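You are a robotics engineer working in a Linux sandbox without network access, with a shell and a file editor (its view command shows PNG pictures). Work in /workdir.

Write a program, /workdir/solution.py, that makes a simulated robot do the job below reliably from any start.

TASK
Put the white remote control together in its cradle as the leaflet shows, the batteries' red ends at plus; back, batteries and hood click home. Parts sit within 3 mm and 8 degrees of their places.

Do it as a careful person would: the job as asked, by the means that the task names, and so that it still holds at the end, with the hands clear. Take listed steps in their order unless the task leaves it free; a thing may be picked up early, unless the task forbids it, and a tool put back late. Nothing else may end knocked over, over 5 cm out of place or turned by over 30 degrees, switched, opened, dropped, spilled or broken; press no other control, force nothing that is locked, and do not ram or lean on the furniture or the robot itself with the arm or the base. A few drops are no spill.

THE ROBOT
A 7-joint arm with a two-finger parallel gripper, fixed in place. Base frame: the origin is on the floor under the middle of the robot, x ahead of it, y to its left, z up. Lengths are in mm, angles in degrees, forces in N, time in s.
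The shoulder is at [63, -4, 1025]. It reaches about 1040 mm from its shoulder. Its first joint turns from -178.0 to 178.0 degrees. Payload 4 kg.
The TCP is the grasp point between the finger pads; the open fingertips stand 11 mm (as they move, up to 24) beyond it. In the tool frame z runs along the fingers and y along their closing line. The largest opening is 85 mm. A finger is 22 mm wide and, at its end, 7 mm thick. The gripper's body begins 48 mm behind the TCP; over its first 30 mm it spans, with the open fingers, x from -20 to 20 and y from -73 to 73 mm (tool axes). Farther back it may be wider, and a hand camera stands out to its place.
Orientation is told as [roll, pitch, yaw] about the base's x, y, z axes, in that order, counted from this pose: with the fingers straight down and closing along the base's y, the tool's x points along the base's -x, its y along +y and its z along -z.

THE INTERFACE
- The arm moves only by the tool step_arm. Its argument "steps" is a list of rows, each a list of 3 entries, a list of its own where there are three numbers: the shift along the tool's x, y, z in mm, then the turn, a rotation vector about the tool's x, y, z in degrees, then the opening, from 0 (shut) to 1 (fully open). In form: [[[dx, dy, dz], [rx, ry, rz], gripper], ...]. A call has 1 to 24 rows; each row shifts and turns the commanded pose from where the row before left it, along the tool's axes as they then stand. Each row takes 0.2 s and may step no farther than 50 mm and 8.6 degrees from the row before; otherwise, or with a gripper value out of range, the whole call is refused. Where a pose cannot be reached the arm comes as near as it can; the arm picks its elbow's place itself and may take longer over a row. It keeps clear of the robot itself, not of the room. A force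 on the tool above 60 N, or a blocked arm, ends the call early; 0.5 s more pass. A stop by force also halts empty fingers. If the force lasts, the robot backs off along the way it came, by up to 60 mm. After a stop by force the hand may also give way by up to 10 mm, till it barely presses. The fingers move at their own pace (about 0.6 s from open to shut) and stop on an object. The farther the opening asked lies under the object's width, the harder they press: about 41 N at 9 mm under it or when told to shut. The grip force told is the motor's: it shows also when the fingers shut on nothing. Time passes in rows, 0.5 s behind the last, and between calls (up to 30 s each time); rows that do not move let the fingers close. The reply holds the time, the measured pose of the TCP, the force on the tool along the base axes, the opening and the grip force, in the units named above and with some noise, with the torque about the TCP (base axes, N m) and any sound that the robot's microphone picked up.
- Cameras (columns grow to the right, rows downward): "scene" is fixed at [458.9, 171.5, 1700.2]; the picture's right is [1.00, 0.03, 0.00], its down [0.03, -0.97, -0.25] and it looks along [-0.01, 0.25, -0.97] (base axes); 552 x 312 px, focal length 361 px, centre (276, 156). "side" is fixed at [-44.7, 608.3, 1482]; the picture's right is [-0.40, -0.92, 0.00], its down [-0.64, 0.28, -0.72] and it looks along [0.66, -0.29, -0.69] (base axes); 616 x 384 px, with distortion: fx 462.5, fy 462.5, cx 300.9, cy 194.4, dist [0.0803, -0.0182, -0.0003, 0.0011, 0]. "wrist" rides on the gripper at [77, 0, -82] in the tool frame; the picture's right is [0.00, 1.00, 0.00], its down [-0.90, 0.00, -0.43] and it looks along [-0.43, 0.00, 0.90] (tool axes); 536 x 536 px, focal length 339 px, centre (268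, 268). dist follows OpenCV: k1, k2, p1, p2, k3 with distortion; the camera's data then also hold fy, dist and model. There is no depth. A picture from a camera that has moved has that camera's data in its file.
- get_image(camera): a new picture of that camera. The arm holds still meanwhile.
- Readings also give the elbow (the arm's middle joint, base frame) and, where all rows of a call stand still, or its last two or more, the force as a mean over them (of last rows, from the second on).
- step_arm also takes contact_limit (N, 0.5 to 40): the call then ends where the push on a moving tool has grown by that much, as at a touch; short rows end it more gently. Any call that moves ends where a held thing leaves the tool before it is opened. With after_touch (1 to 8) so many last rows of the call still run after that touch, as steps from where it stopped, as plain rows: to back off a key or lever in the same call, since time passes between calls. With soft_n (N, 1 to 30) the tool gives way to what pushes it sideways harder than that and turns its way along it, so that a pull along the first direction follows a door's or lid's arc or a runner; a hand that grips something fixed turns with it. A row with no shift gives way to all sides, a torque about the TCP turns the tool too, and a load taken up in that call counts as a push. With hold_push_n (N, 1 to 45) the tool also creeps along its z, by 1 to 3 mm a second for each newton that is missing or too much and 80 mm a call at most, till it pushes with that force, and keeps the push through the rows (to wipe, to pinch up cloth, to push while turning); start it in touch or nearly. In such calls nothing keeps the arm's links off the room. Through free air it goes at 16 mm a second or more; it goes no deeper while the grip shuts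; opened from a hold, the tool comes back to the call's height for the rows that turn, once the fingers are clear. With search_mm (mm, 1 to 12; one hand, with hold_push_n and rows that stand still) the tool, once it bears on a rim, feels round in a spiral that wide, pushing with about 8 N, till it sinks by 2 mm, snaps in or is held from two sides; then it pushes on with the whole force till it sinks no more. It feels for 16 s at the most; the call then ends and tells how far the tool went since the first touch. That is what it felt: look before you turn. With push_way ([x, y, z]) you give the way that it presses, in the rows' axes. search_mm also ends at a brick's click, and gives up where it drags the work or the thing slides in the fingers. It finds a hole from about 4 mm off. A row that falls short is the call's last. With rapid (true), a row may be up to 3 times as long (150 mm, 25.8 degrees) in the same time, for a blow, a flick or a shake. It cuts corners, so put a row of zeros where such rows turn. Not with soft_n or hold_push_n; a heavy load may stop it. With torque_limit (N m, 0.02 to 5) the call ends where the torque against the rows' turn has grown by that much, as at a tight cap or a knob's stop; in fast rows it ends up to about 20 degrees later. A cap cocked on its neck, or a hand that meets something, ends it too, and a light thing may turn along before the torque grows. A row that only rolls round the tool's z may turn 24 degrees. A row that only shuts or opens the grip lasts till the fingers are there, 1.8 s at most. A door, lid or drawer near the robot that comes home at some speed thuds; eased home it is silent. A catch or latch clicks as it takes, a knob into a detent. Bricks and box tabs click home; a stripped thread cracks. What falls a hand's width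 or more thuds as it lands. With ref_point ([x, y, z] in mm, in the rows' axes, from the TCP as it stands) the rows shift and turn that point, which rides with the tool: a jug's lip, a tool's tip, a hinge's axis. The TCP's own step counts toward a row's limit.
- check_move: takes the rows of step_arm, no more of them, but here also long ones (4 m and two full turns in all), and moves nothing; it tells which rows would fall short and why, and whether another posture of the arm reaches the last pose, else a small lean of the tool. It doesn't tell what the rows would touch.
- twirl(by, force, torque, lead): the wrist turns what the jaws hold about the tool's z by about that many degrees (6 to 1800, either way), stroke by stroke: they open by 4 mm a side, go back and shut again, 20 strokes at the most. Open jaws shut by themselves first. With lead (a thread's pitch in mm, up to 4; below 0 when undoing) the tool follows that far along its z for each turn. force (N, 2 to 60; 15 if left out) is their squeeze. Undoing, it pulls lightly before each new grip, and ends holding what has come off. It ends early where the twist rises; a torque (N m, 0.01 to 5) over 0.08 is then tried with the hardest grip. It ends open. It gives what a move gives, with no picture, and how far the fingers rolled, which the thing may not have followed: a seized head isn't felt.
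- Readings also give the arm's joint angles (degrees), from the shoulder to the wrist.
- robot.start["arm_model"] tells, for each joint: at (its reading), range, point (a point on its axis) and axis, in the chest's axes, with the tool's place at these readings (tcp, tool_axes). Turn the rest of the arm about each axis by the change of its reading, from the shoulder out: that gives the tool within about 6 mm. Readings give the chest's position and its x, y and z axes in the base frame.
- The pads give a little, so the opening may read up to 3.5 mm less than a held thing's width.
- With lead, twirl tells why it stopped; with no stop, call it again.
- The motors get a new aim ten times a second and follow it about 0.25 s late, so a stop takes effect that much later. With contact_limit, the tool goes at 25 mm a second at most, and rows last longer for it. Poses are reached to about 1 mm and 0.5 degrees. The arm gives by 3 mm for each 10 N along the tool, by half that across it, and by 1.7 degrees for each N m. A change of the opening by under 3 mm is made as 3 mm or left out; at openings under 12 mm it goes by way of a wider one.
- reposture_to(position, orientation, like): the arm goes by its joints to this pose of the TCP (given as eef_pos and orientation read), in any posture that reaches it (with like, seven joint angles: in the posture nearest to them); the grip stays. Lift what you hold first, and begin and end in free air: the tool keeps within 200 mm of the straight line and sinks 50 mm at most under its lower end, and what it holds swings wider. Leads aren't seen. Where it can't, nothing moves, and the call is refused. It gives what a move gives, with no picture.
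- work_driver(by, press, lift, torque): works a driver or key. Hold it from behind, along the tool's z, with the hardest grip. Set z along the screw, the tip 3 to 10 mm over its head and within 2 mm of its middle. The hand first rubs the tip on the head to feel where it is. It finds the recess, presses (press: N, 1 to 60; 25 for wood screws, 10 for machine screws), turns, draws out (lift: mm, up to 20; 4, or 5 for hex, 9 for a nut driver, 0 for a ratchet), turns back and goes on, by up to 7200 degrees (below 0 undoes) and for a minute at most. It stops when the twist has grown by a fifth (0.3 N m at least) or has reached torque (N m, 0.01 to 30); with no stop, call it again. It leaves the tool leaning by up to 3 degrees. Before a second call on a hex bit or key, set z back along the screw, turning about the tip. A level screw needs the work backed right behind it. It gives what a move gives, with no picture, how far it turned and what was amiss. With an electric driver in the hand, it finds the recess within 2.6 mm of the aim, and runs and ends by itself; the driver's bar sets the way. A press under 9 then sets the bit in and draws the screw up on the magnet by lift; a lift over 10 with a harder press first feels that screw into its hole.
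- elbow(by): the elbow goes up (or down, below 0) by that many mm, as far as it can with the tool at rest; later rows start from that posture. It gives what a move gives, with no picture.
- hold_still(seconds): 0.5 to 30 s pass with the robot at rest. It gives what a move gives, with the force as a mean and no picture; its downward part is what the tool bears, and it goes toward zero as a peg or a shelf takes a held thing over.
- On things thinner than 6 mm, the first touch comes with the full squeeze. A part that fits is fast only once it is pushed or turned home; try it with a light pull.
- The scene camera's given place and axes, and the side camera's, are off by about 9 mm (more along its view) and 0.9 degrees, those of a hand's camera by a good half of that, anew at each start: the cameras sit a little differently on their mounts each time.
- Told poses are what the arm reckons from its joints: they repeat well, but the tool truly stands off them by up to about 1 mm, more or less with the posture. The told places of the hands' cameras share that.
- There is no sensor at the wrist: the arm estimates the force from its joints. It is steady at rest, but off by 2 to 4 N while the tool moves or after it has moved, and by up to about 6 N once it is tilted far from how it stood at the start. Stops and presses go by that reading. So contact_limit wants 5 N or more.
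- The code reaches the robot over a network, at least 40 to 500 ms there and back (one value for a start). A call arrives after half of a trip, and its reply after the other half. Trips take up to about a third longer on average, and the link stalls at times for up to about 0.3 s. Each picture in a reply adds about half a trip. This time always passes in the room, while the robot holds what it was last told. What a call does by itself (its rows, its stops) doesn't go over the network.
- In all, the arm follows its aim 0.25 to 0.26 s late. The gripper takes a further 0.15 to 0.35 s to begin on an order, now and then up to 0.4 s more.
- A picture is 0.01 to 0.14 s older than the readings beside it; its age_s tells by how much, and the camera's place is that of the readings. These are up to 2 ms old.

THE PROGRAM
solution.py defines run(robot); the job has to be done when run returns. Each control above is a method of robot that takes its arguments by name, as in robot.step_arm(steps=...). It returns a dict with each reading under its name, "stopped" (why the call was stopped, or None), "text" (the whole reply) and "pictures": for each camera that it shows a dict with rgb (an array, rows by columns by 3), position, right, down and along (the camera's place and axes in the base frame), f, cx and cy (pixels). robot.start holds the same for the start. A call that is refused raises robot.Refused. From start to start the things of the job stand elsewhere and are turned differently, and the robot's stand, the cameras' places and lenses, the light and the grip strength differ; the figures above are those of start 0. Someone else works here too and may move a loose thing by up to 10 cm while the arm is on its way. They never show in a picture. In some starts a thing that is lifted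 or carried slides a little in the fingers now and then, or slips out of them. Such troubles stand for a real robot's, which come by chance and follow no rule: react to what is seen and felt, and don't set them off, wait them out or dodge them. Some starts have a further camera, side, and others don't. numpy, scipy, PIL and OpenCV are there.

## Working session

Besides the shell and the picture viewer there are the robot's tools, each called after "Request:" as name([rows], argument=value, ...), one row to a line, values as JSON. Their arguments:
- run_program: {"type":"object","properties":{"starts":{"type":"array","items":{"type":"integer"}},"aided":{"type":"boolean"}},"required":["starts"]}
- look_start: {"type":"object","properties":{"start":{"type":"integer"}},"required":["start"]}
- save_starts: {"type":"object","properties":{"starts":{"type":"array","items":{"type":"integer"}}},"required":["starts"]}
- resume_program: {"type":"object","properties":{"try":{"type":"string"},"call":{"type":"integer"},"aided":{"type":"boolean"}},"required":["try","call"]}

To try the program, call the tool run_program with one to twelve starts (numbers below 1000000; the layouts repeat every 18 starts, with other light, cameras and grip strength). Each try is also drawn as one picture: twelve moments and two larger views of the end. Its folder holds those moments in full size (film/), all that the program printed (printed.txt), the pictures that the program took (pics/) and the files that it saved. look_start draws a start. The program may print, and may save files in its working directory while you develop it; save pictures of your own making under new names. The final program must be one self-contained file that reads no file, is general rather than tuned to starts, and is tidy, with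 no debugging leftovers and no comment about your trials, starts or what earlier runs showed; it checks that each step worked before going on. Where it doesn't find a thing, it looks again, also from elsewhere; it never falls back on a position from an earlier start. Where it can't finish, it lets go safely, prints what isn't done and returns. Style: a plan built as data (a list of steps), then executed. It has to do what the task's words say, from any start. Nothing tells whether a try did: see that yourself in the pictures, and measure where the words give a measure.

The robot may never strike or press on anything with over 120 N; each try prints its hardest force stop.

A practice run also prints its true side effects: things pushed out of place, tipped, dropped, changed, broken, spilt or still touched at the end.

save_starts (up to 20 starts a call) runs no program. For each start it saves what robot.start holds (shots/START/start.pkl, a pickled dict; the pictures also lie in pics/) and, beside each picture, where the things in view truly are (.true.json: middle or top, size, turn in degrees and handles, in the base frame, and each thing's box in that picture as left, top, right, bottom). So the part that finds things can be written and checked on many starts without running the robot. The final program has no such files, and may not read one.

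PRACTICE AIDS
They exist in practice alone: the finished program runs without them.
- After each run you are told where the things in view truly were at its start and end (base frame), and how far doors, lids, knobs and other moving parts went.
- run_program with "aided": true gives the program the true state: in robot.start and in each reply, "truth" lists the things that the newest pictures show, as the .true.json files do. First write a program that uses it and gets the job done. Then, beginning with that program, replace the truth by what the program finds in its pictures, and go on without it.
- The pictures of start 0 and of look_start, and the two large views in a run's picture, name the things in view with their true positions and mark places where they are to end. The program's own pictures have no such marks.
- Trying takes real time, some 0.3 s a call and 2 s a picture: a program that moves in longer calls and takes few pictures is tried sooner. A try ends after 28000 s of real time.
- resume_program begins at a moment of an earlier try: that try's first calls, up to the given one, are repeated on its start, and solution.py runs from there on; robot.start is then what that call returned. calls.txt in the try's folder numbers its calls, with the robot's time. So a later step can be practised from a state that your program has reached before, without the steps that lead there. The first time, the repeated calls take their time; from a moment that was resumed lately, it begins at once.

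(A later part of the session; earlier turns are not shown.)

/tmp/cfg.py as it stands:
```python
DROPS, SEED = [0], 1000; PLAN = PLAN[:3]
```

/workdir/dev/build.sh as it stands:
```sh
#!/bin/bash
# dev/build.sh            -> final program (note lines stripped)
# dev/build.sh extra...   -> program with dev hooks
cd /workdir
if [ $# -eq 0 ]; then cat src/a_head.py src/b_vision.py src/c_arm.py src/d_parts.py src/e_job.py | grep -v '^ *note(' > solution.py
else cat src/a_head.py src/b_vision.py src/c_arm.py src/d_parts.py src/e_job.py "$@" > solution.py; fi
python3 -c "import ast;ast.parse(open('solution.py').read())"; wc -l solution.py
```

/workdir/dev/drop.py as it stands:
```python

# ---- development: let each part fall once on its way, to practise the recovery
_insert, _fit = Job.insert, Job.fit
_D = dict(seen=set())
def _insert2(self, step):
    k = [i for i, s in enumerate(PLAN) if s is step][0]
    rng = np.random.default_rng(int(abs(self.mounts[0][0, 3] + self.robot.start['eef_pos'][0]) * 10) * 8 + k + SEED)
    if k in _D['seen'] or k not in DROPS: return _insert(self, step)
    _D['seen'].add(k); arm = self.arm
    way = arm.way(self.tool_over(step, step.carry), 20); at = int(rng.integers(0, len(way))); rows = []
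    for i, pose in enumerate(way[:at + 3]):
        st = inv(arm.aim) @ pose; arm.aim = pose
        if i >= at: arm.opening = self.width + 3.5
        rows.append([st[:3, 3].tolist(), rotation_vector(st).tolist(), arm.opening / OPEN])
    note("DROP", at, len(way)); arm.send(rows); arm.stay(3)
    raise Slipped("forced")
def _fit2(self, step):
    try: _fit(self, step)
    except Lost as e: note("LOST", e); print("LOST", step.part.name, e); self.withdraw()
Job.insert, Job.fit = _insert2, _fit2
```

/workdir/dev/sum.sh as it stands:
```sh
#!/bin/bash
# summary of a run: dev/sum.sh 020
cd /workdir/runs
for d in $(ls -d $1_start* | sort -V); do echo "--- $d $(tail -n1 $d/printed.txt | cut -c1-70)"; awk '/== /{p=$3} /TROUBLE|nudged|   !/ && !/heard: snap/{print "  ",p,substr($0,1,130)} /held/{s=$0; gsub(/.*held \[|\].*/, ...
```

Request:
run_program(starts=[1013,1017,1018], aided=true)

```text
start 1013: the program crashed; ended at 93 s after 79 calls; force stops 0; side effects: rc pad is still touched; picture: runs/032_start1013/film.png
truly, at the start (base frame, mm): round blue rocker middle [191.0, 601.0, 785.0], turned -45.0 degrees; black key mat middle [251.0, 541.0, 785.0], turned -45.0 degrees; green circuit board middle [286.0, 661.0, 789.0], turned -45.0 degrees; red window middle [516.0, 431.0, 788.0], turned -45.0 degrees; back shell middle [431.0, 368.0, 787.0], turned -45.0 degrees; yellow battery middle [544.0, 368.0, 785.0], turned -45.0 degrees; yellow battery middle [580.0, 403.0, 785.0], turned -45.0 degrees; white battery hood middle [318.0, 474.0, 784.0], turned -45.0 degrees; thick cradle board middle [382.0, 495.0, 766.0], turned -45.0 degrees; front shell middle [414.0, 527.0, 791.0], turned -45.0 degrees
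truly, at the end (base frame, mm): round blue rocker middle [191.0, 601.0, 807.0], turned -45.0 degrees; black key mat middle [251.0, 541.0, 785.0], turned -45.0 degrees; green circuit board middle [286.0, 661.0, 789.0], turned -45.0 degrees; red window middle [516.0, 431.0, 788.0], turned -45.0 degrees; back shell middle [431.0, 368.0, 787.0], turned -45.0 degrees; yellow battery middle [544.0, 368.0, 785.0], turned -45.0 degrees; yellow battery middle [580.0, 403.0, 785.0], turned -45.0 degrees; white battery hood middle [318.0, 474.0, 784.0], turned -45.0 degrees; thick cradle board middle [382.0, 495.0, 766.0], turned -45.0 degrees; front shell middle [414.0, 527.0, 791.0], turned -45.0 degrees; remote leaflet middle [581.0, 657.0, 873.0], turned -42.0 degrees; wipe pack lid middle [339.0, 997.0, 790.0], turned to -0.0 degrees (shut 0.0, open 150.0); wet wipe pack middle [339.0, 997.0, 766.0], turned 157.0 degrees
truly, parts that move: wipe pack lid turns from 0 (shut) to 150 (open) degrees: -0 at the start, -0 to -0 on the way, -0 at the end
Traceback (most recent call last):
  File "solution.py", line 1266, in run
    try: _run(_Spy(robot))
         ~~~~^^^^^^^^^^^^^
  File "solution.py", line 1221, in run
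    job.fit(step)
    ~~~~~~~^^^^^^
  File "solution.py", line 1285, in _fit2
    try: _fit(self, step)
         ~~~~^^^^^^^^^^^^
  File "solution.py", line 1192, in fit
    expected = self.advance(step, seen, moves)
  File "solution.py", line 1181, in advance
    return self.transfer(step, cheapest([grasp]))
           ~~~~~~~~~~~~~^^^^^^^^^^^^^^^^^^^^^^^^^
  File "solution.py", line 1136, in transfer
    self.insert(step)
    ~~~~~~~~~~~^^^^^^
  File "solution.py", line 1277, in _insert2
    way = arm.way(self.tool_over(step, step.carry), 20); at = int(rng.integers(0, len(way))); rows = []
TypeError: Arm.way() missing 2 required positional arguments: 'stride' and 'turn'

start 1017: the program crashed; ended at 76 s after 79 calls; force stops 0; side effects: rc pad is still touched; picture: runs/032_start1017/film.png
truly, at the start (base frame, mm): round blue rocker middle [120.0, 530.0, 785.0], turned -45.0 degrees; black key mat middle [180.0, 470.0, 785.0], turned -45.0 degrees; green circuit board middle [216.0, 590.0, 789.0], turned -45.0 degrees; red window middle [445.0, 361.0, 788.0], turned -45.0 degrees; back shell middle [361.0, 297.0, 787.0], turned -45.0 degrees; yellow battery middle [474.0, 297.0, 785.0], turned -45.0 degrees; yellow battery middle [509.0, 332.0, 785.0], turned -45.0 degrees; white battery hood middle [247.0, 403.0, 784.0], turned -45.0 degrees; front shell middle [343.0, 456.0, 791.0], turned -45.0 degrees; thick cradle board middle [311.0, 424.0, 766.0], turned -45.0 degrees; remote leaflet middle [472.0, 615.0, 873.0], turned -44.0 degrees
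truly, at the end (base frame, mm): round blue rocker middle [119.0, 531.0, 807.0], turned -45.0 degrees; black key mat middle [180.0, 470.0, 785.0], turned -45.0 degrees; green circuit board middle [216.0, 590.0, 789.0], turned -45.0 degrees; red window middle [445.0, 361.0, 788.0], turned -45.0 degrees; back shell middle [361.0, 297.0, 787.0], turned -45.0 degrees; yellow battery middle [474.0, 297.0, 785.0], turned -45.0 degrees; yellow battery middle [509.0, 332.0, 785.0], turned -45.0 degrees; white battery hood middle [247.0, 403.0, 784.0], turned -45.0 degrees; thick cradle board middle [311.0, 424.0, 766.0], turned -45.0 degrees; front shell middle [343.0, 457.0, 791.0], turned -45.0 degrees; remote leaflet middle [472.0, 615.0, 873.0], turned -44.0 degrees; wipe pack lid middle [268.0, 927.0, 790.0], turned to -0.0 degrees (shut 0.0, open 150.0); wet wipe pack middle [268.0, 926.0, 766.0], turned 157.0 degrees
truly, parts that move: wipe pack lid turns from 0 (shut) to 150 (open) degrees: -0 at the start, -0 to -0 on the way, -0 at the end
Traceback (most recent call last):
  File "solution.py", line 1266, in run
    try: _run(_Spy(robot))
         ~~~~^^^^^^^^^^^^^
  File "solution.py", line 1221, in run
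    job.fit(step)
    ~~~~~~~^^^^^^
  File "solution.py", line 1285, in _fit2
    try: _fit(self, step)
         ~~~~^^^^^^^^^^^^
  File "solution.py", line 1192, in fit
    expected = self.advance(step, seen, moves)
  File "solution.py", line 1181, in advance
    return self.transfer(step, cheapest([grasp]))
           ~~~~~~~~~~~~~^^^^^^^^^^^^^^^^^^^^^^^^^
  File "solution.py", line 1136, in transfer
    self.insert(step)
    ~~~~~~~~~~~^^^^^^
  File "solution.py", line 1277, in _insert2
    way = arm.way(self.tool_over(step, step.carry), 20); at = int(rng.integers(0, len(way))); rows = []
TypeError: Arm.way() missing 2 required positional arguments: 'stride' and 'turn'

start 1018: the program crashed; ended at 79 s after 77 calls; force stops 0; side effects: rc pad is still touched; picture: runs/032_start1018/film.png
truly, at the start (base frame, mm): round blue rocker middle [155.0, 636.0, 785.0], turned -45.0 degrees; black key mat middle [216.0, 576.0, 785.0], turned -45.0 degrees; green circuit board middle [251.0, 697.0, 789.0], turned -45.0 degrees; red window middle [481.0, 467.0, 788.0], turned -45.0 degrees; back shell middle [396.0, 403.0, 787.0], turned -45.0 degrees; yellow battery middle [509.0, 403.0, 785.0], turned -45.0 degrees; yellow battery middle [544.0, 439.0, 785.0], turned -45.0 degrees; white battery hood middle [283.0, 509.0, 784.0], turned -45.0 degrees
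truly, at the end (base frame, mm): round blue rocker middle [156.0, 636.0, 807.0], turned -45.0 degrees; black key mat middle [216.0, 576.0, 785.0], turned -45.0 degrees; green circuit board middle [251.0, 697.0, 789.0], turned -45.0 degrees; red window middle [481.0, 467.0, 788.0], turned -45.0 degrees; back shell middle [396.0, 403.0, 787.0], turned -45.0 degrees; yellow battery middle [509.0, 403.0, 785.0], turned -45.0 degrees; yellow battery middle [544.0, 439.0, 785.0], turned -45.0 degrees; white battery hood middle [283.0, 509.0, 784.0], turned -45.0 degrees; thick cradle board middle [346.0, 530.0, 766.0], turned -45.0 degrees; front shell middle [378.0, 563.0, 791.0], turned -45.0 degrees; remote leaflet middle [547.0, 711.0, 873.0], turned -44.0 degrees; wipe pack lid middle [304.0, 1033.0, 790.0], turned to -0.0 degrees (shut 0.0, open 150.0); wet wipe pack middle [304.0, 1032.0, 766.0], turned 157.0 degrees
truly, parts that move: wipe pack lid turns from 0 (shut) to 150 (open) degrees: -0 at the start, -0 to -0 on the way, -0 at the end
Traceback (most recent call last):
  File "solution.py", line 1266, in run
    try: _run(_Spy(robot))
         ~~~~^^^^^^^^^^^^^
  File "solution.py", line 1221, in run
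    job.fit(step)
    ~~~~~~~^^^^^^
  File "solution.py", line 1285, in _fit2
    try: _fit(self, step)
         ~~~~^^^^^^^^^^^^
  File "solution.py", line 1192, in fit
    expected = self.advance(step, seen, moves)
  File "solution.py", line 1181, in advance
    return self.transfer(step, cheapest([grasp]))
           ~~~~~~~~~~~~~^^^^^^^^^^^^^^^^^^^^^^^^^
  File "solution.py", line 1136, in transfer
    self.insert(step)
    ~~~~~~~~~~~^^^^^^
  File "solution.py", line 1277, in _insert2
    way = arm.way(self.tool_over(step, step.carry), 20); at = int(rng.integers(0, len(way))); rows = []
TypeError: Arm.way() missing 2 required positional arguments: 'stride' and 'turn'
```

```bash
cd /workdir && sed -i 's/arm.way(self.tool_over(step, step.carry), 20)/arm.way(arm.aim, self.tool_over(step, step.carry), 20, 8.4)/' dev/drop.py && grep -h check runs/032*/log.txt; dev/build.sh dev/debug.py dev/drop.py /tmp/cfg.py
```

```text
[2|0]    ! check would fall short: row 1 (row 1: the arm would meet the robot's body; short by 41.0 mm and 15.0 degrees; another posture of the arm
1288 solution.py
```

Request:
run_program(starts=[1017], aided=true)

```text
start 1017: the program ran to its end; ended at 361 s after 355 calls; force stops 0; side effects: none; picture: runs/033_start1017/film.png
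truly, at the start (base frame, mm): round blue rocker middle [120.0, 530.0, 785.0], turned -45.0 degrees; black key mat middle [180.0, 470.0, 785.0], turned -45.0 degrees; green circuit board middle [216.0, 590.0, 789.0], turned -45.0 degrees; red window middle [445.0, 361.0, 788.0], turned -45.0 degrees; back shell middle [361.0, 297.0, 787.0], turned -45.0 degrees; yellow battery middle [474.0, 297.0, 785.0], turned -45.0 degrees; yellow battery middle [509.0, 332.0, 785.0], turned -45.0 degrees; white battery hood middle [247.0, 403.0, 784.0], turned -45.0 degrees; front shell middle [343.0, 456.0, 791.0], turned -45.0 degrees; thick cradle board middle [311.0, 424.0, 766.0], turned -45.0 degrees; remote leaflet middle [472.0, 615.0, 873.0], turned -44.0 degrees
truly, at the end (base frame, mm): round blue rocker middle [339.0, 460.0, 787.0], turned 9.0 degrees; black key mat middle [376.0, 423.0, 787.0], turned -46.0 degrees; green circuit board middle [361.0, 438.0, 794.0], turned -45.0 degrees; red window middle [445.0, 361.0, 788.0], turned -45.0 degrees; back shell middle [361.0, 297.0, 787.0], turned -45.0 degrees; yellow battery middle [474.0, 297.0, 785.0], turned -45.0 degrees; yellow battery middle [509.0, 332.0, 785.0], turned -45.0 degrees; white battery hood middle [247.0, 403.0, 784.0], turned -45.0 degrees; front shell middle [343.0, 457.0, 791.0], turned -45.0 degrees; thick cradle board middle [311.0, 424.0, 766.0], turned -45.0 degrees; remote leaflet middle [472.0, 615.0, 873.0], turned -44.0 degrees; blue bottle cap middle [620.0, 746.0, 898.0], turned -135.0 degrees
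truly, parts that move: wipe pack lid turns from 0 (shut) to 150 (open) degrees: -0 at the start, -0 to -0 on the way, -0 at the end
rocker: forced; looking again
rocker: the fingers did not close on it; looking again
rocker: the part slipped out of the fingers; looking again
The remote control is put together.
```

```bash
cd /workdir && awk '/== key/{exit} /DROP/{p=1} p' runs/033_start1017/log.txt | grep -v cand | cut -c1-140 | head -40
```

```text
[89|85] DROP 7 12
[91|89] TROUBLE forced
[97|94]       T round blue rocker [-49.1 -59.1   2.5] yaw 72.00 tilt 180 [-0.5  5.5]
[108|105] seen [-49.51 -59.34   2.38 -90.     1.13  -0.35] q1.00 s1.00 
[108|105] take [  9.01   0.     3.11   0.   -35.    -0.  ] -8.19 3.20 True
[118|117] grip [ 0.58  0.14  1.57  0.25  0.1  -0.03] 24.00
[118|117] TROUBLE the fingers did not close on it
[136|136] seen [-50.33 -58.71   2.81 -90.     0.89  -0.53] q1.00 s1.00 
[136|136] take [  9.01   0.     3.11   0.   -35.    -0.  ] -8.19 3.20 True
[150|151] grip [-0.09 -0.28  0.33 -0.08  0.1  -0.06] 25.20
[153|154]       T round blue rocker [-49.8 -58.4  33.5] yaw 72.00 tilt 180 [29.5 36.5]
[155|158]    ! stopped in row 2: the held thing left the tool; the commanded pose is now the measured one [-0.1, -1.7, -1.2]
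[155|158] TROUBLE the part slipped out of the fingers
[161|163]       T round blue rocker [-39.2 -52.    2.5] yaw -0.00 tilt 180 [-0.5  5.5]
[172|174] seen [-39.61 -52.     2.01 -90.     1.16  -0.52] q1.00 s1.00 
[172|174] take [  9.01   0.     3.11   0.   -35.    -0.  ] -8.19 3.20 True
[185|189] grip [ 0.35  0.19  0.02 -0.    0.1  -0.  ] 25.20
[188|191]       T round blue rocker [-38.5 -51.3  32.5] yaw -0.00 tilt 180 [29.5 35.5]
[201|209]       T round blue rocker [-205.3  -58.4    2.5] yaw 54.00 tilt 0 [-0.5  5.5]
[207|215] seen [-205.77  -58.26    6.65  -90.      1.15   -0.48] q1.00 s1.00 
[207|215] take [-0.   0.  -3.5 -0.   0.   0. ] 0.00 3.50 True
[216|224] grip [-0.13  0.13  0.21  0.09 -0.06  0.07] 31.60
[219|227]       T round blue rocker [-205.3  -58.4   32.5] yaw 54.00 tilt 0 [28.5 35.5]
[219|227] held [-0.19 -0.3  -0.4   0.   -1.23  0.03] q0.95 q0.95 q0.97
[222|231]       T round blue rocker [-4.5 -0.4 32.5] yaw 54.00 tilt 0 [29.5 36.5]
[222|231] held [ 0.23 -0.05 -0.38 -0.   -0.63  0.03] q0.87 q0.15 q0.90
[236|244]       T round blue rocker [-3.8  0.3 18.5] yaw 54.00 tilt 1 [14.5 21.5]
[236|244] held [ 0.15 -0.02 -0.24  0.   -0.74  0.01] q0.77 q0.13 q0.59
[236|244] over [ 0.03  0.05  5.23 -0.11 -0.74  0.06]
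[237|246] down True [ 0.13 -0.31  0.73 -0.11 -0.84  0.06]
[244|254]       T round blue rocker [-4.5 -0.4 12.5] yaw 54.00 tilt 0 [ 9.5 15.5]
[248|258] seen [ -5.14  -0.21  16.54 -90.     1.5   -0.6 ] q1.00 s1.00 
```

```bash
cd /workdir && cp -r src /tmp/src_v033 && dev/build.sh dev/debug.py
```

```text
1267 solution.py
```

Request:
run_program(starts=[1018,2000,2001,2002,2003,2004,2005,2006,2007,2008,2009,2010])

```text
start 1018: the program ran to its end; ended at 786 s after 772 calls; force stops 0; side effects: none; picture: runs/034_start1018/film.png
truly, at the start (base frame, mm): round blue rocker middle [155.0, 636.0, 785.0], turned -45.0 degrees; black key mat middle [216.0, 576.0, 785.0], turned -45.0 degrees; green circuit board middle [251.0, 697.0, 789.0], turned -45.0 degrees; red window middle [481.0, 467.0, 788.0], turned -45.0 degrees; back shell middle [396.0, 403.0, 787.0], turned -45.0 degrees; yellow battery middle [509.0, 403.0, 785.0], turned -45.0 degrees; yellow battery middle [544.0, 439.0, 785.0], turned -45.0 degrees; white battery hood middle [283.0, 509.0, 784.0], turned -45.0 degrees
truly, at the end (base frame, mm): round blue rocker middle [374.0, 566.0, 787.0], turned -45.0 degrees; black key mat middle [411.0, 529.0, 787.0], turned -45.0 degrees; green circuit board middle [395.0, 544.0, 794.0], turned -45.0 degrees; red window middle [436.0, 503.0, 794.0], turned -45.0 degrees; back shell middle [378.0, 562.0, 798.0], turned -45.0 degrees; yellow battery middle [342.0, 607.0, 798.0], turned -44.0 degrees; yellow battery middle [333.0, 597.0, 798.0], turned -45.0 degrees; white battery hood middle [335.0, 604.0, 801.0], turned -45.0 degrees; front shell middle [378.0, 562.0, 791.0], turned -45.0 degrees; thick cradle board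 middle [346.0, 530.0, 766.0], turned -45.0 degrees; remote leaflet middle [547.0, 711.0, 873.0], turned -44.0 degrees; blue bottle cap middle [655.0, 852.0, 898.0], turned -135.0 degrees; frosted bottle middle [655.0, 852.0, 821.0], turned -135.0 degrees
truly, parts that move: wipe pack lid turns from 0 (shut) to 150 (open) degrees: -0 at the start, -0 to -0 on the way, -0 at the end
battery: the part slipped out of the fingers; looking again
battery: the fingers met something on their way down; looking again
battery: the fingers met something on their way down; looking again
battery: the fingers met something on their way down; looking again
hood: the part slipped out of the fingers; looking again
The remote control is put together.

start 2000: the program ran to its end; ended at 715 s after 544 calls; force stops 0; side effects: none; picture: runs/034_start2000/film.png
truly, at the start (base frame, mm): round blue rocker middle [226.0, 424.0, 785.0], turned -45.0 degrees; black key mat middle [286.0, 364.0, 785.0], turned -45.0 degrees; green circuit board middle [322.0, 484.0, 789.0], turned -45.0 degrees; red window middle [551.0, 255.0, 788.0], turned -45.0 degrees; back shell middle [467.0, 191.0, 787.0], turned -45.0 degrees; yellow battery middle [580.0, 191.0, 785.0], turned -45.0 degrees; yellow battery middle [615.0, 226.0, 785.0], turned -45.0 degrees; white battery hood middle [353.0, 297.0, 784.0], turned -45.0 degrees; front shell middle [449.0, 350.0, 791.0], turned -45.0 degrees; thick cradle board middle [417.0, 318.0, 766.0], turned -45.0 degrees; remote leaflet middle [617.0, 496.0, 873.0], turned -46.0 degrees
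truly, at the end (base frame, mm): round blue rocker middle [445.0, 354.0, 787.0], turned -45.0 degrees; black key mat middle [481.0, 317.0, 787.0], turned -45.0 degrees; green circuit board middle [466.0, 333.0, 794.0], turned -45.0 degrees; red window middle [506.0, 292.0, 794.0], turned -45.0 degrees; back shell middle [448.0, 350.0, 798.0], turned -45.0 degrees; yellow battery middle [403.0, 386.0, 798.0], turned -45.0 degrees; yellow battery middle [412.0, 395.0, 798.0], turned -45.0 degrees; white battery hood middle [406.0, 393.0, 801.0], turned -45.0 degrees; front shell middle [448.0, 350.0, 791.0], turned -45.0 degrees; thick cradle board middle [417.0, 318.0, 766.0], turned -45.0 degrees; remote leaflet middle [617.0, 496.0, 873.0], turned -46.0 degrees; blue bottle cap middle [726.0, 640.0, 898.0], turned -135.0 degrees; frosted bottle middle [726.0, 640.0, 821.0], turned -135.0 degrees
truly, parts that move: wipe pack lid turns from 0 (shut) to 150 (open) degrees: -0 at the start, -0 to -0 on the way, -0 at the end
The remote control is put together.

start 2001: the program ran to its end; ended at 520 s after 538 calls; force stops 0; side effects: none; picture: runs/034_start2001/film.png
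truly, at the start (base frame, mm): round blue rocker middle [226.0, 636.0, 785.0], turned -45.0 degrees; black key mat middle [286.0, 576.0, 785.0], turned -45.0 degrees; green circuit board middle [322.0, 697.0, 789.0], turned -45.0 degrees; red window middle [552.0, 467.0, 788.0], turned -45.0 degrees; back shell middle [467.0, 403.0, 787.0], turned -45.0 degrees; yellow battery middle [580.0, 403.0, 785.0], turned -45.0 degrees; yellow battery middle [615.0, 438.0, 785.0], turned -45.0 degrees; white battery hood middle [354.0, 509.0, 784.0], turned -45.0 degrees; thick cradle board middle [417.0, 530.0, 766.0], turned -45.0 degrees; front shell middle [449.0, 562.0, 791.0], turned -45.0 degrees
truly, at the end (base frame, mm): round blue rocker middle [445.0, 566.0, 787.0], turned -45.0 degrees; black key mat middle [481.0, 529.0, 787.0], turned -45.0 degrees; green circuit board middle [466.0, 544.0, 794.0], turned -45.0 degrees; red window middle [507.0, 504.0, 794.0], turned -45.0 degrees; back shell middle [449.0, 562.0, 798.0], turned -45.0 degrees; yellow battery middle [413.0, 607.0, 798.0], turned -45.0 degrees; yellow battery middle [403.0, 598.0, 798.0], turned -45.0 degrees; white battery hood middle [406.0, 605.0, 801.0], turned -45.0 degrees; front shell middle [449.0, 562.0, 791.0], turned -45.0 degrees; thick cradle board middle [417.0, 530.0, 766.0], turned -45.0 degrees; remote leaflet middle [585.0, 717.0, 873.0], turned -46.0 degrees; blue bottle cap middle [726.0, 852.0, 898.0], turned -135.0 degrees
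truly, parts that move: wipe pack lid turns from 0 (shut) to 150 (open) degrees: -0 at the start, -0 to -0 on the way, -0 at the end
The remote control is put together.

start 2002: the program ran to its end; ended at 2973 s after 2580 calls; force stops 0; side effects: none; picture: runs/034_start2002/film.png
truly, at the start (base frame, mm): round blue rocker middle [191.0, 460.0, 785.0], turned -45.0 degrees; black key mat middle [251.0, 400.0, 785.0], turned -45.0 degrees; green circuit board middle [286.0, 520.0, 789.0], turned -45.0 degrees; red window middle [516.0, 290.0, 788.0], turned -45.0 degrees; back shell middle [431.0, 226.0, 787.0], turned -45.0 degrees; yellow battery middle [544.0, 226.0, 785.0], turned -45.0 degrees; yellow battery middle [580.0, 262.0, 785.0], turned -45.0 degrees; white battery hood middle [318.0, 332.0, 784.0], turned -45.0 degrees; front shell middle [414.0, 385.0, 791.0], turned -45.0 degrees; thick cradle board middle [382.0, 354.0, 766.0], turned -45.0 degrees
truly, at the end (base frame, mm): round blue rocker middle [411.0, 390.0, 787.0], turned -39.0 degrees; black key mat middle [448.0, 353.0, 787.0], turned -45.0 degrees; green circuit board middle [433.0, 369.0, 794.0], turned -44.0 degrees; red window middle [474.0, 327.0, 794.0], turned -35.0 degrees; back shell middle [431.0, 228.0, 787.0], turned -45.0 degrees; yellow battery middle [545.0, 226.0, 785.0], turned -45.0 degrees; yellow battery middle [580.0, 262.0, 785.0], turned -45.0 degrees; white battery hood middle [318.0, 332.0, 784.0], turned -45.0 degrees; thick cradle board middle [382.0, 354.0, 766.0], turned -45.0 degrees; front shell middle [414.0, 386.0, 791.0], turned -45.0 degrees; remote leaflet middle [584.0, 543.0, 873.0], turned -46.0 degrees
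truly, parts that move: wipe pack lid turns from 0 (shut) to 150 (open) degrees: -0 at the start, -0 to -0 on the way, -0 at the end
back: it does not go into its seat; looking again
back: it does not go into its seat; looking again
back: it does not go into its seat; looking again
back: it does not go into its seat; looking again
back: it does not go into its seat; looking again
back: it does not go into its seat; looking again
back: it does not go into its seat; looking again
back: it does not go into its seat; looking again
back: it does not go into its seat; looking again
back: it does not go into its seat; looking again
back: it does not go into its seat; looking again
back: it does not go into its seat; looking again
back: it does not go into its seat; looking again
back: it does not go into its seat; looking again
back: it does not go into its seat; looking again
back: it does not go into its seat; looking again
back: it does not go into its seat; looking again
back: it does not go into its seat; looking again
back: it does not go into its seat; looking again
back: it does not go into its seat; looking again
Stopped: it does not sit in its place. Not done: back, battery, battery, hood

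start 2003: the program ran to its end; ended at 676 s after 673 calls; force stops 0; side effects: none; picture: runs/034_start2003/film.png
truly, at the start (base frame, mm): round blue rocker middle [191.0, 601.0, 785.0], turned -45.0 degrees; black key mat middle [251.0, 541.0, 785.0], turned -45.0 degrees; green circuit board middle [286.0, 661.0, 789.0], turned -45.0 degrees; red window middle [516.0, 431.0, 788.0], turned -45.0 degrees; back shell middle [431.0, 368.0, 787.0], turned -45.0 degrees; yellow battery middle [544.0, 368.0, 785.0], turned -45.0 degrees; yellow battery middle [580.0, 403.0, 785.0], turned -45.0 degrees; white battery hood middle [318.0, 474.0, 784.0], turned -45.0 degrees
truly, at the end (base frame, mm): round blue rocker middle [409.0, 531.0, 787.0], turned -37.0 degrees; black key mat middle [446.0, 494.0, 787.0], turned -45.0 degrees; green circuit board middle [431.0, 509.0, 794.0], turned -45.0 degrees; red window middle [471.0, 469.0, 794.0], turned -45.0 degrees; back shell middle [413.0, 527.0, 798.0], turned -45.0 degrees; yellow battery middle [377.0, 572.0, 798.0], turned -45.0 degrees; yellow battery middle [368.0, 563.0, 798.0], turned -45.0 degrees; white battery hood middle [370.0, 570.0, 801.0], turned -45.0 degrees; front shell middle [413.0, 527.0, 791.0], turned -45.0 degrees; thick cradle board middle [382.0, 495.0, 766.0], turned -45.0 degrees; remote leaflet middle [581.0, 657.0, 873.0], turned -42.0 degrees; blue bottle cap middle [690.0, 817.0, 898.0], turned -135.0 degrees; steel cup middle [748.0, 730.0, 766.0], turned -142.0 degrees
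truly, parts that move: wipe pack lid turns from 0 (shut) to 150 (open) degrees: -0 at the start, -0 to -0 on the way, -0 at the end
battery: the part slipped out of the fingers; looking again
battery: the fingers met something on their way down; looking again
battery: the fingers met something on their way down; looking again
battery: the fingers met something on their way down; looking again
The remote control is put together.

start 2004: the program ran to its end; ended at 523 s after 522 calls; force stops 0; side effects: none; picture: runs/034_start2004/film.png
truly, at the start (base frame, mm): round blue rocker middle [120.0, 601.0, 785.0], turned -45.0 degrees; black key mat middle [180.0, 541.0, 785.0], turned -45.0 degrees; green circuit board middle [216.0, 661.0, 789.0], turned -45.0 degrees; red window middle [445.0, 431.0, 788.0], turned -45.0 degrees; back shell middle [361.0, 368.0, 787.0], turned -45.0 degrees; yellow battery middle [474.0, 368.0, 785.0], turned -45.0 degrees; yellow battery middle [509.0, 403.0, 785.0], turned -45.0 degrees; white battery hood middle [247.0, 474.0, 784.0], turned -45.0 degrees; front shell middle [343.0, 527.0, 791.0], turned -45.0 degrees; thick cradle board middle [311.0, 495.0, 766.0], turned -45.0 degrees; remote leaflet middle [473.0, 693.0, 873.0], turned -43.0 degrees
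truly, at the end (base frame, mm): round blue rocker middle [339.0, 530.0, 787.0], turned -45.0 degrees; black key mat middle [375.0, 494.0, 787.0], turned -44.0 degrees; green circuit board middle [360.0, 509.0, 794.0], turned -45.0 degrees; red window middle [401.0, 468.0, 794.0], turned -45.0 degrees; back shell middle [342.0, 527.0, 798.0], turned -45.0 degrees; yellow battery middle [307.0, 572.0, 798.0], turned -45.0 degrees; yellow battery middle [297.0, 562.0, 798.0], turned -45.0 degrees; white battery hood middle [300.0, 569.0, 801.0], turned -45.0 degrees; front shell middle [342.0, 527.0, 791.0], turned -45.0 degrees; thick cradle board middle [311.0, 495.0, 766.0], turned -45.0 degrees; remote leaflet middle [473.0, 693.0, 873.0], turned -43.0 degrees; blue bottle cap middle [620.0, 816.0, 898.0], turned -135.0 degrees; frosted bottle middle [620.0, 816.0, 821.0], turned -135.0 degrees
truly, parts that move: wipe pack lid turns from 0 (shut) to 150 (open) degrees: -0 at the start, -0 to -0 on the way, -0 at the end
The remote control is put together.

start 2005: the program ran to its end; ended at 697 s after 539 calls; force stops 0; side effects: none; picture: runs/034_start2005/film.png
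truly, at the start (base frame, mm): round blue rocker middle [262.0, 460.0, 785.0], turned -45.0 degrees; black key mat middle [322.0, 400.0, 785.0], turned -45.0 degrees; green circuit board middle [357.0, 520.0, 789.0], turned -45.0 degrees; red window middle [587.0, 290.0, 788.0], turned -45.0 degrees; back shell middle [502.0, 226.0, 787.0], turned -45.0 degrees; yellow battery middle [615.0, 226.0, 785.0], turned -45.0 degrees; yellow battery middle [650.0, 262.0, 785.0], turned -45.0 degrees; white battery hood middle [389.0, 332.0, 784.0], turned -45.0 degrees; front shell middle [484.0, 385.0, 791.0], turned -45.0 degrees; thick cradle board middle [452.0, 354.0, 766.0], turned -45.0 degrees
truly, at the end (base frame, mm): round blue rocker middle [480.0, 389.0, 787.0], turned -57.0 degrees; black key mat middle [518.0, 352.0, 787.0], turned -45.0 degrees; green circuit board middle [502.0, 367.0, 794.0], turned -45.0 degrees; red window middle [543.0, 327.0, 794.0], turned -45.0 degrees; back shell middle [484.0, 385.0, 798.0], turned -45.0 degrees; yellow battery middle [439.0, 421.0, 798.0], turned -45.0 degrees; yellow battery middle [448.0, 430.0, 798.0], turned -45.0 degrees; white battery hood middle [441.0, 428.0, 801.0], turned -45.0 degrees; front shell middle [484.0, 385.0, 791.0], turned -45.0 degrees; thick cradle board middle [452.0, 354.0, 766.0], turned -45.0 degrees; remote leaflet middle [651.0, 521.0, 873.0], turned -46.0 degrees; blue bottle cap middle [761.0, 675.0, 898.0], turned -135.0 degrees; frosted bottle middle [761.0, 675.0, 821.0], turned -135.0 degrees; steel cup middle [844.0, 588.0, 766.0], turned -149.0 degrees
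truly, parts that move: wipe pack lid turns from 0 (shut) to 150 (open) degrees: -0 at the start, -0 to -0 on the way, -0 at the end
The remote control is put together.

start 2006: the program ran to its end; ended at 652 s after 537 calls; force stops 0; side effects: none; picture: runs/034_start2006/film.png
truly, at the start (base frame, mm): round blue rocker middle [297.0, 495.0, 785.0], turned -45.0 degrees; black key mat middle [357.0, 435.0, 785.0], turned -45.0 degrees; green circuit board middle [392.0, 555.0, 789.0], turned -45.0 degrees; red window middle [622.0, 325.0, 788.0], turned -45.0 degrees; back shell middle [537.0, 262.0, 787.0], turned -45.0 degrees; yellow battery middle [650.0, 262.0, 785.0], turned -45.0 degrees; yellow battery middle [686.0, 297.0, 785.0], turned -45.0 degrees; white battery hood middle [424.0, 368.0, 784.0], turned -45.0 degrees
truly, at the end (base frame, mm): round blue rocker middle [516.0, 424.0, 787.0], turned -46.0 degrees; black key mat middle [552.0, 387.0, 787.0], turned -45.0 degrees; green circuit board middle [537.0, 402.0, 794.0], turned -45.0 degrees; red window middle [578.0, 362.0, 794.0], turned -44.0 degrees; back shell middle [519.0, 420.0, 798.0], turned -45.0 degrees; yellow battery middle [484.0, 466.0, 798.0], turned -45.0 degrees; yellow battery middle [474.0, 456.0, 798.0], turned -44.0 degrees; white battery hood middle [477.0, 463.0, 801.0], turned -45.0 degrees; front shell middle [519.0, 420.0, 791.0], turned -45.0 degrees; thick cradle board middle [488.0, 389.0, 766.0], turned -45.0 degrees; remote leaflet middle [675.0, 557.0, 873.0], turned -45.0 degrees; blue bottle cap middle [797.0, 711.0, 898.0], turned -135.0 degrees; frosted bottle middle [797.0, 711.0, 821.0], turned -135.0 degrees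; steel cup middle [849.0, 619.0, 766.0], turned -142.0 degrees
truly, parts that move: wipe pack lid turns from 0 (shut) to 150 (open) degrees: -0 at the start, -0 to -0 on the way, -0 at the end
The remote control is put together.

start 2007: the program ran to its end; ended at 700 s after 523 calls; force stops 0; side effects: none; picture: runs/034_start2007/film.png
truly, at the start (base frame, mm): round blue rocker middle [120.0, 530.0, 785.0], turned -45.0 degrees; black key mat middle [180.0, 470.0, 785.0], turned -45.0 degrees; green circuit board middle [216.0, 590.0, 789.0], turned -45.0 degrees; red window middle [445.0, 361.0, 788.0], turned -45.0 degrees; back shell middle [361.0, 297.0, 787.0], turned -45.0 degrees; yellow battery middle [474.0, 297.0, 785.0], turned -45.0 degrees; yellow battery middle [509.0, 332.0, 785.0], turned -45.0 degrees; white battery hood middle [247.0, 403.0, 784.0], turned -45.0 degrees; front shell middle [343.0, 456.0, 791.0], turned -45.0 degrees; thick cradle board middle [311.0, 424.0, 766.0], turned -45.0 degrees
truly, at the end (base frame, mm): round blue rocker middle [339.0, 460.0, 787.0], turned -45.0 degrees; black key mat middle [375.0, 423.0, 787.0], turned -46.0 degrees; green circuit board middle [361.0, 438.0, 794.0], turned -45.0 degrees; red window middle [400.0, 398.0, 794.0], turned -45.0 degrees; back shell middle [342.0, 456.0, 798.0], turned -45.0 degrees; yellow battery middle [306.0, 502.0, 798.0], turned -45.0 degrees; yellow battery middle [297.0, 492.0, 798.0], turned -46.0 degrees; white battery hood middle [300.0, 499.0, 801.0], turned -45.0 degrees; front shell middle [342.0, 456.0, 791.0], turned -45.0 degrees; thick cradle board middle [311.0, 424.0, 766.0], turned -45.0 degrees; remote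 leaflet middle [472.0, 615.0, 873.0], turned -44.0 degrees; blue bottle cap middle [620.0, 746.0, 898.0], turned -135.0 degrees
truly, parts that move: wipe pack lid turns from 0 (shut) to 150 (open) degrees: -0 at the start, -0 to -0 on the way, -0 at the end
The remote control is put together.

start 2008: the program ran to its end; ended at 583 s after 542 calls; force stops 0; side effects: none; picture: runs/034_start2008/film.png
truly, at the start (base frame, mm): round blue rocker middle [155.0, 636.0, 785.0], turned -45.0 degrees; black key mat middle [216.0, 576.0, 785.0], turned -45.0 degrees; green circuit board middle [251.0, 697.0, 789.0], turned -45.0 degrees; red window middle [481.0, 467.0, 788.0], turned -45.0 degrees; back shell middle [396.0, 403.0, 787.0], turned -45.0 degrees; yellow battery middle [509.0, 403.0, 785.0], turned -45.0 degrees; yellow battery middle [544.0, 439.0, 785.0], turned -45.0 degrees; white battery hood middle [283.0, 509.0, 784.0], turned -45.0 degrees; front shell middle [378.0, 562.0, 791.0], turned -45.0 degrees; thick cradle board middle [346.0, 530.0, 766.0], turned -45.0 degrees
truly, at the end (base frame, mm): round blue rocker middle [374.0, 567.0, 787.0], turned -45.0 degrees; black key mat middle [410.0, 529.0, 787.0], turned -45.0 degrees; green circuit board middle [395.0, 545.0, 794.0], turned -45.0 degrees; red window middle [436.0, 504.0, 794.0], turned -45.0 degrees; back shell middle [378.0, 562.0, 798.0], turned -45.0 degrees; yellow battery middle [342.0, 608.0, 798.0], turned -45.0 degrees; yellow battery middle [332.0, 598.0, 798.0], turned -45.0 degrees; white battery hood middle [335.0, 605.0, 801.0], turned -45.0 degrees; front shell middle [378.0, 562.0, 791.0], turned -45.0 degrees; thick cradle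 board middle [346.0, 530.0, 766.0], turned -45.0 degrees; remote leaflet middle [547.0, 711.0, 873.0], turned -44.0 degrees
The remote control is put together.

start 2009: the program ran to its end; ended at 583 s after 559 calls; force stops 0; side effects: none; picture: runs/034_start2009/film.png
truly, at the start (base frame, mm): round blue rocker middle [191.0, 601.0, 785.0], turned -45.0 degrees; black key mat middle [251.0, 541.0, 785.0], turned -45.0 degrees; green circuit board middle [286.0, 661.0, 789.0], turned -45.0 degrees; red window middle [516.0, 431.0, 788.0], turned -45.0 degrees; back shell middle [431.0, 368.0, 787.0], turned -45.0 degrees; yellow battery middle [544.0, 368.0, 785.0], turned -45.0 degrees; yellow battery middle [580.0, 403.0, 785.0], turned -45.0 degrees; white battery hood middle [318.0, 474.0, 784.0], turned -45.0 degrees
truly, at the end (base frame, mm): round blue rocker middle [410.0, 530.0, 787.0], turned -43.0 degrees; black key mat middle [446.0, 493.0, 787.0], turned -45.0 degrees; green circuit board middle [431.0, 508.0, 794.0], turned -45.0 degrees; red window middle [472.0, 468.0, 794.0], turned -44.0 degrees; back shell middle [413.0, 527.0, 798.0], turned -45.0 degrees; yellow battery middle [378.0, 572.0, 798.0], turned -45.0 degrees; yellow battery middle [368.0, 562.0, 798.0], turned -45.0 degrees; white battery hood middle [371.0, 569.0, 801.0], turned -45.0 degrees; front shell middle [413.0, 527.0, 791.0], turned -45.0 degrees; thick cradle board middle [382.0, 495.0, 766.0], turned -45.0 degrees; remote leaflet middle [545.0, 693.0, 873.0], turned -45.0 degrees
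truly, parts that move: wipe pack lid turns from 0 (shut) to 150 (open) degrees: -0 at the start, -0 to -0 on the way, -0 at the end
The remote control is put together.

start 2010: the program ran to its end; ended at 772 s after 660 calls; force stops 0; side effects: none; picture: runs/034_start2010/film.png
truly, at the start (base frame, mm): round blue rocker middle [262.0, 460.0, 785.0], turned -45.0 degrees; black key mat middle [322.0, 400.0, 785.0], turned -45.0 degrees; green circuit board middle [357.0, 520.0, 789.0], turned -45.0 degrees; red window middle [587.0, 290.0, 788.0], turned -45.0 degrees; back shell middle [502.0, 226.0, 787.0], turned -45.0 degrees; yellow battery middle [615.0, 226.0, 785.0], turned -45.0 degrees; yellow battery middle [651.0, 262.0, 785.0], turned -45.0 degrees; white battery hood middle [389.0, 332.0, 784.0], turned -45.0 degrees
truly, at the end (base frame, mm): round blue rocker middle [481.0, 388.0, 787.0], turned -49.0 degrees; black key mat middle [517.0, 352.0, 787.0], turned -46.0 degrees; green circuit board middle [502.0, 367.0, 794.0], turned -44.0 degrees; red window middle [543.0, 327.0, 794.0], turned -45.0 degrees; back shell middle [484.0, 385.0, 798.0], turned -45.0 degrees; yellow battery middle [448.0, 430.0, 798.0], turned -44.0 degrees; yellow battery middle [439.0, 420.0, 798.0], turned -44.0 degrees; white battery hood middle [442.0, 427.0, 801.0], turned -45.0 degrees; front shell middle [484.0, 385.0, 791.0], turned -45.0 degrees; thick cradle board middle [453.0, 354.0, 766.0], turned -45.0 degrees; remote leaflet middle [651.0, 514.0, 873.0], turned -47.0 degrees; blue bottle cap middle [761.0, 675.0, 898.0], turned -135.0 degrees; frosted bottle middle [761.0, 675.0, 821.0], turned -135.0 degrees
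truly, parts that move: wipe pack lid turns from 0 (shut) to 150 (open) degrees: -0 at the start, -0 to -0 on the way, -0 at the end
circuit board: the part slipped out of the fingers; looking again
The remote control is put together.
```

```bash
cd /workdir; dev/sum.sh 034
```

```text
--- 034_start1018 The remote control is put together.
    [2|0]    ! check would fall short: row 1 (row 1: the arm would meet the robot's body; short by 41.0 mm and 15.0 degrees; another p
   back [319|320] held [-0.01 -0.05 -3.33  0.05 -1.42 -0.05] q0.97 q0.77 q0.74
   battery [506|511]    ! stopped in row 13: the held thing left the tool; the commanded pose is now the measured one [0.0, 0.0, 0.9]
   battery [506|511] TROUBLE the part slipped out of the fingers
   battery [528|533] TROUBLE the fingers met something on their way down
   battery [551|558] TROUBLE the fingers met something on their way down
   battery [574|582] TROUBLE the fingers met something on their way down
   hood [706|719]    ! stopped in row 4: the held thing left the tool; the commanded pose is now the measured one [0.1, 0.0, 0.2]
   hood [706|719] TROUBLE the part slipped out of the fingers
--- 034_start2000 The remote control is put together.
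--- 034_start2001 The remote control is put together.
--- 034_start2002 Stopped: it does not sit in its place. Not done: back, battery, batter
   back [374|419] TROUBLE it does not go into its seat
   back [490|552] TROUBLE it does not go into its seat
   back [615|697] TROUBLE it does not go into its seat
   back [715|814] TROUBLE it does not go into its seat
   back [826|946] TROUBLE it does not go into its seat
   back [942|1081] TROUBLE it does not go into its seat
   back [1068|1227] TROUBLE it does not go into its seat
   back [1202|1379] TROUBLE it does not go into its seat
   back [1312|1507] TROUBLE it does not go into its seat
   back [1415|1627] TROUBLE it does not go into its seat
   back [1530|1760] TROUBLE it does not go into its seat
   back [1639|1887] TROUBLE it does not go into its seat
   back [1761|2027] TROUBLE it does not go into its seat
   back [1889|2174] TROUBLE it does not go into its seat
   back [1987|2289] TROUBLE it does not go into its seat
   back [2120|2440] TROUBLE it does not go into its seat
   back [2212|2546] TROUBLE it does not go into its seat
   back [2341|2693] TROUBLE it does not go into its seat
   back [2453|2824] TROUBLE it does not go into its seat
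   back [2566|2955] TROUBLE it does not go into its seat
--- 034_start2003 The remote control is put together.
   battery [432|432]    ! stopped in row 5: the held thing left the tool; the commanded pose is now the measured one [0.2, -0.1, 1.0]
   battery [432|432] TROUBLE the part slipped out of the fingers
   battery [453|453] TROUBLE the fingers met something on their way down
   battery [475|475] TROUBLE the fingers met something on their way down
   battery [497|498] TROUBLE the fingers met something on their way down
--- 034_start2004 The remote control is put together.
   rocker [80|77] held [ 0.4   0.14  0.07 -0.   -1.89 -0.06] q0.95 q0.95 q0.95
--- 034_start2005 The remote control is put together.
--- 034_start2006 The remote control is put together.
--- 034_start2007 The remote control is put together.
--- 034_start2008 The remote control is put together.
--- 034_start2009 The remote control is put together.
--- 034_start2010 The remote control is put together.
   circuit [190|218]    ! stopped in row 5: the held thing left the tool; the commanded pose is now the measured one [0.7, -0.8, 0.4]
   circuit [190|218] TROUBLE the part slipped out of the fingers
   battery [550|644] held [-2.01 -0.03 -0.03 -0.1   0.28 -0.  ] q0.86 q0.86 q0.26
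```

```bash
cd /workdir; awk '/== window/{p=1} p' runs/034_start2002/log.txt | head -48 | cut -c1-150; for d in runs/034_*; do echo -n "$d "; awk '/== window/{p=1} /== back/{p=0} p&&/seen|down/{l=l" | "substr($0,index($0," ")+1,70)} END{print l}' $d/log.txt | cut -d'|' -f3- | tr -s ' '; done
```

```text
[215|240] == window
[219|244] follow [ 0.18 -0.15  0.05  0.  ] 1.00
[223|248] cand 0.96@[139.   4.  21. -91.] 0.80@[139.   3.  22. -77.] 0.76@[142.   8.  15. -84.]
[231|258] seen [140.4    4.69  19.44 -90.52   0.3    0.07] q1.00 s1.00 
[231|258] take [ 0.  -0.  -3.8  0.   0.  -0. ] 0.00 3.80 True
[243|273] grip [ 0.24 -0.18 -0.03  0.07  0.    0.03] 2.30
[258|288] over [-0.01 -0.23  8.24 -0.14 -0.    0.  ]
[259|291] down True [ 0.38  0.27 -0.26 -0.14 -0.1   0.  ]
[269|302] seen [ 83.53  -0.62  25.79 -90.16   1.78  -0.1 ] q0.94 s0.96 
[269|302] == back
[273|306] follow [ 0.44 -0.11 -0.   -0.13] 0.99
[277|309] cand 0.82@[ 126. -100.   22.   -0.] 0.44@[126. -99.  25. 179.] 0.38@[ 139. -102.    9.  180.]
[285|318] seen [125.14 -99.82  20.07   0.15   0.16   0.45] q1.00 s0.79 
[285|318] take [10.  0. -7. -0.  0.  0.] 0.00 7.00 True
[299|336] grip [ 0.02  0.07 -0.01 -0.07  0.04  0.15] 48.00
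[302|338] held [-0.05 -0.1   0.18  0.03 -0.1  -0.11] q1.00 q0.74 q0.71
[305|342] held [-0.01 -0.01  0.03 -0.03  0.08 -0.08] q0.99 q0.99 q0.65
[312|349] held [ 0.    0.01 -0.01 -0.01 -0.02 -0.06] q1.00 q0.99 q0.66
[312|349] over [-0.37  0.12  7.16  0.08  0.02 -0.06]
[313|352] down True [-0.5   0.4   3.35  0.08 -0.58 -0.06]
[324|363] held [ 0.01  0.04  0.19 -0.12 -0.03  0.05] q0.98 q0.73 q0.66
[324|363] over [-0.29 -0.27  7.05 -0.14 -0.01  0.19]
[325|365] down True [ 0.07 -0.01  4.1  -0.44 -0.31 -0.11]
[337|378] held [-0.01 -0.02  0.01  0.   -0.02  0.01] q0.99 q0.99 q0.68
[337|378] over [-0.01  0.8   7.06 -0.04 -0.04  0.1 ]
[338|380] down True [ 0.6   0.96  4.22 -0.14 -0.24  0.1 ]
[342|383] held [-0.01  0.    0.    0.01 -0.04 -0.  ] q0.99 q0.99 q0.67
[342|383] over [ 0.83  0.1   6.96 -0.02 -0.07  0.09]
[343|386] down True [ 0.9   0.36  4.21 -0.02 -0.37 -0.  ]
[351|393] held [ 0.    0.02 -0.    0.   -0.01 -0.02] q0.98 q0.98 q0.66
[351|393] over [-0.65  0.15  6.65 -0.12 -0.08 -0.13]
[352|396] down True [-0.46  0.48  4.32 -0.22 -0.28 -0.03]
[359|402] held [-0.01 -0.    0.01  0.   -0.1   0.02] q1.00 q1.00 q0.66
[359|402] over [-0.   -1.34  6.6   0.08  0.01  0.29]
[360|404] down True [ 0.16 -1.2   4.78  0.08 -0.09  0.29]
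[372|416] held [-0.   -0.02  0.   -0.01 -0.03 -0.02] q1.00 q1.00 q0.68
[372|416] over [-0.06  1.26  7.14  0.08  0.18 -0.02]
[373|418] down True [-0.36  0.74  3.4   0.08 -0.62 -0.12]
[374|419] TROUBLE it does not go into its seat
[392|442] cand 0.80@[ 126. -100.   21.   -0.] 0.45@[126. -99.  24. 180.] 0.37@[ 138. -101.   10.  180.]
[400|451] seen [125.08 -99.65  20.45   0.24   0.06   0.49] q1.00 s0.79 
[400|451] take [10. -0. -7. -0.  0. -0.] 0.00 7.00 True
[408|461] grip [ 0.03 -0.17  0.19  0.14 -0.06  0.11] 48.00
[411|464] held [ 0.14 -0.09 -0.11 -0.05 -0.   -0.07] q1.00 q1.00 q0.67
[414|468] held [ 0.02 -0.02  0.01 -0.04  0.06 -0.04] q0.99 q0.99 q0.63
[420|474] held [ 0.01  0.02  0.02  0.02 -0.03 -0.  ] q0.99 q0.99 q0.65
[420|474] over [-0.11 -0.02  6.93 -0.08 -0.11 -0.02]
[421|476] down True [-0.27  0.64  4.19 -0.18 -0.31 -0.02]
runs/034_start1018  down True [ 0.32 0.48 0.56 -0.03 -0.06 -0.1 ] | seen [ 81.6 -0.33 27.12 -89.11 0.4 -0.1 ] q0.93 s0.96 
runs/034_start2000  down True [ 0.05 0. 0.48 -0.02 -0.08 -0.1 ] | seen [ 82.79 -0.03 25.42 -89.63 0.45 -3.19] q0.97 s0.96 
runs/034_start2001  down True [ 0.07 0.16 0.49 -0.09 0.11 -0.3 ] | seen [ 82.13 -0.4 25.44 -90.11 0.39 0.13] q0.96 s0.99 
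runs/034_start2002  down True [ 0.38 0.27 -0.26 -0.14 -0.1 0. ] | seen [ 83.53 -0.62 25.79 -90.16 1.78 -0.1 ] q0.94 s0.96 
runs/034_start2003  down True [ 0.28 0.16 0.22 -0.03 0.09 0.1 ] | seen [ 82.94 -0.36 25.56 -90.09 0.67 -0.67] q0.92 s0.99 
runs/034_start2004  down True [-0.21 -0.75 0.94 -0. 0.02 0.1 ] | seen [ 83.48 -0.13 25.26 -90.23 1.57 -2.59] q0.94 s0.97 
runs/034_start2005  down True [-0.04 0.34 0.34 -0.01 0.03 -0.1 ] | seen [ 82.91 -0.01 25.61 -90.13 1.53 -0.95] q0.88 s0.98 
runs/034_start2006  down True [-0.22 0.1 0.75 0.07 -0.14 -0. ] | seen [ 82.03 0.19 26.08 -90.24 -0.1 0.19] q0.91 s0.99 
runs/034_start2007  down True [ 0.05 -0.39 0.85 0.11 -0.14 0. ] | seen [ 82.33 -0.31 25.6 -89.54 1.58 1.24] q0.94 s0.94 
runs/034_start2008  down True [-0.12 -0.05 0.68 -0.12 -0.15 0. ] | seen [ 81.76 0.16 25.86 -89.93 -0.83 -1.86] q0.92 s0.99 
runs/034_start2009  down True [ 0.05 0.4 0.64 -0.13 -0.14 -0. ] | seen [ 82.5 -0.07 26.53 -89.82 0.68 -1.53] q0.95 s0.98 
runs/034_start2010  down True [-0.19 0.1 0.53 -0.07 -0.06 0.1 ] | seen [ 82.11 0.1 25.46 -89.94 1.36 -0.41] q0.96 s0.99 
```

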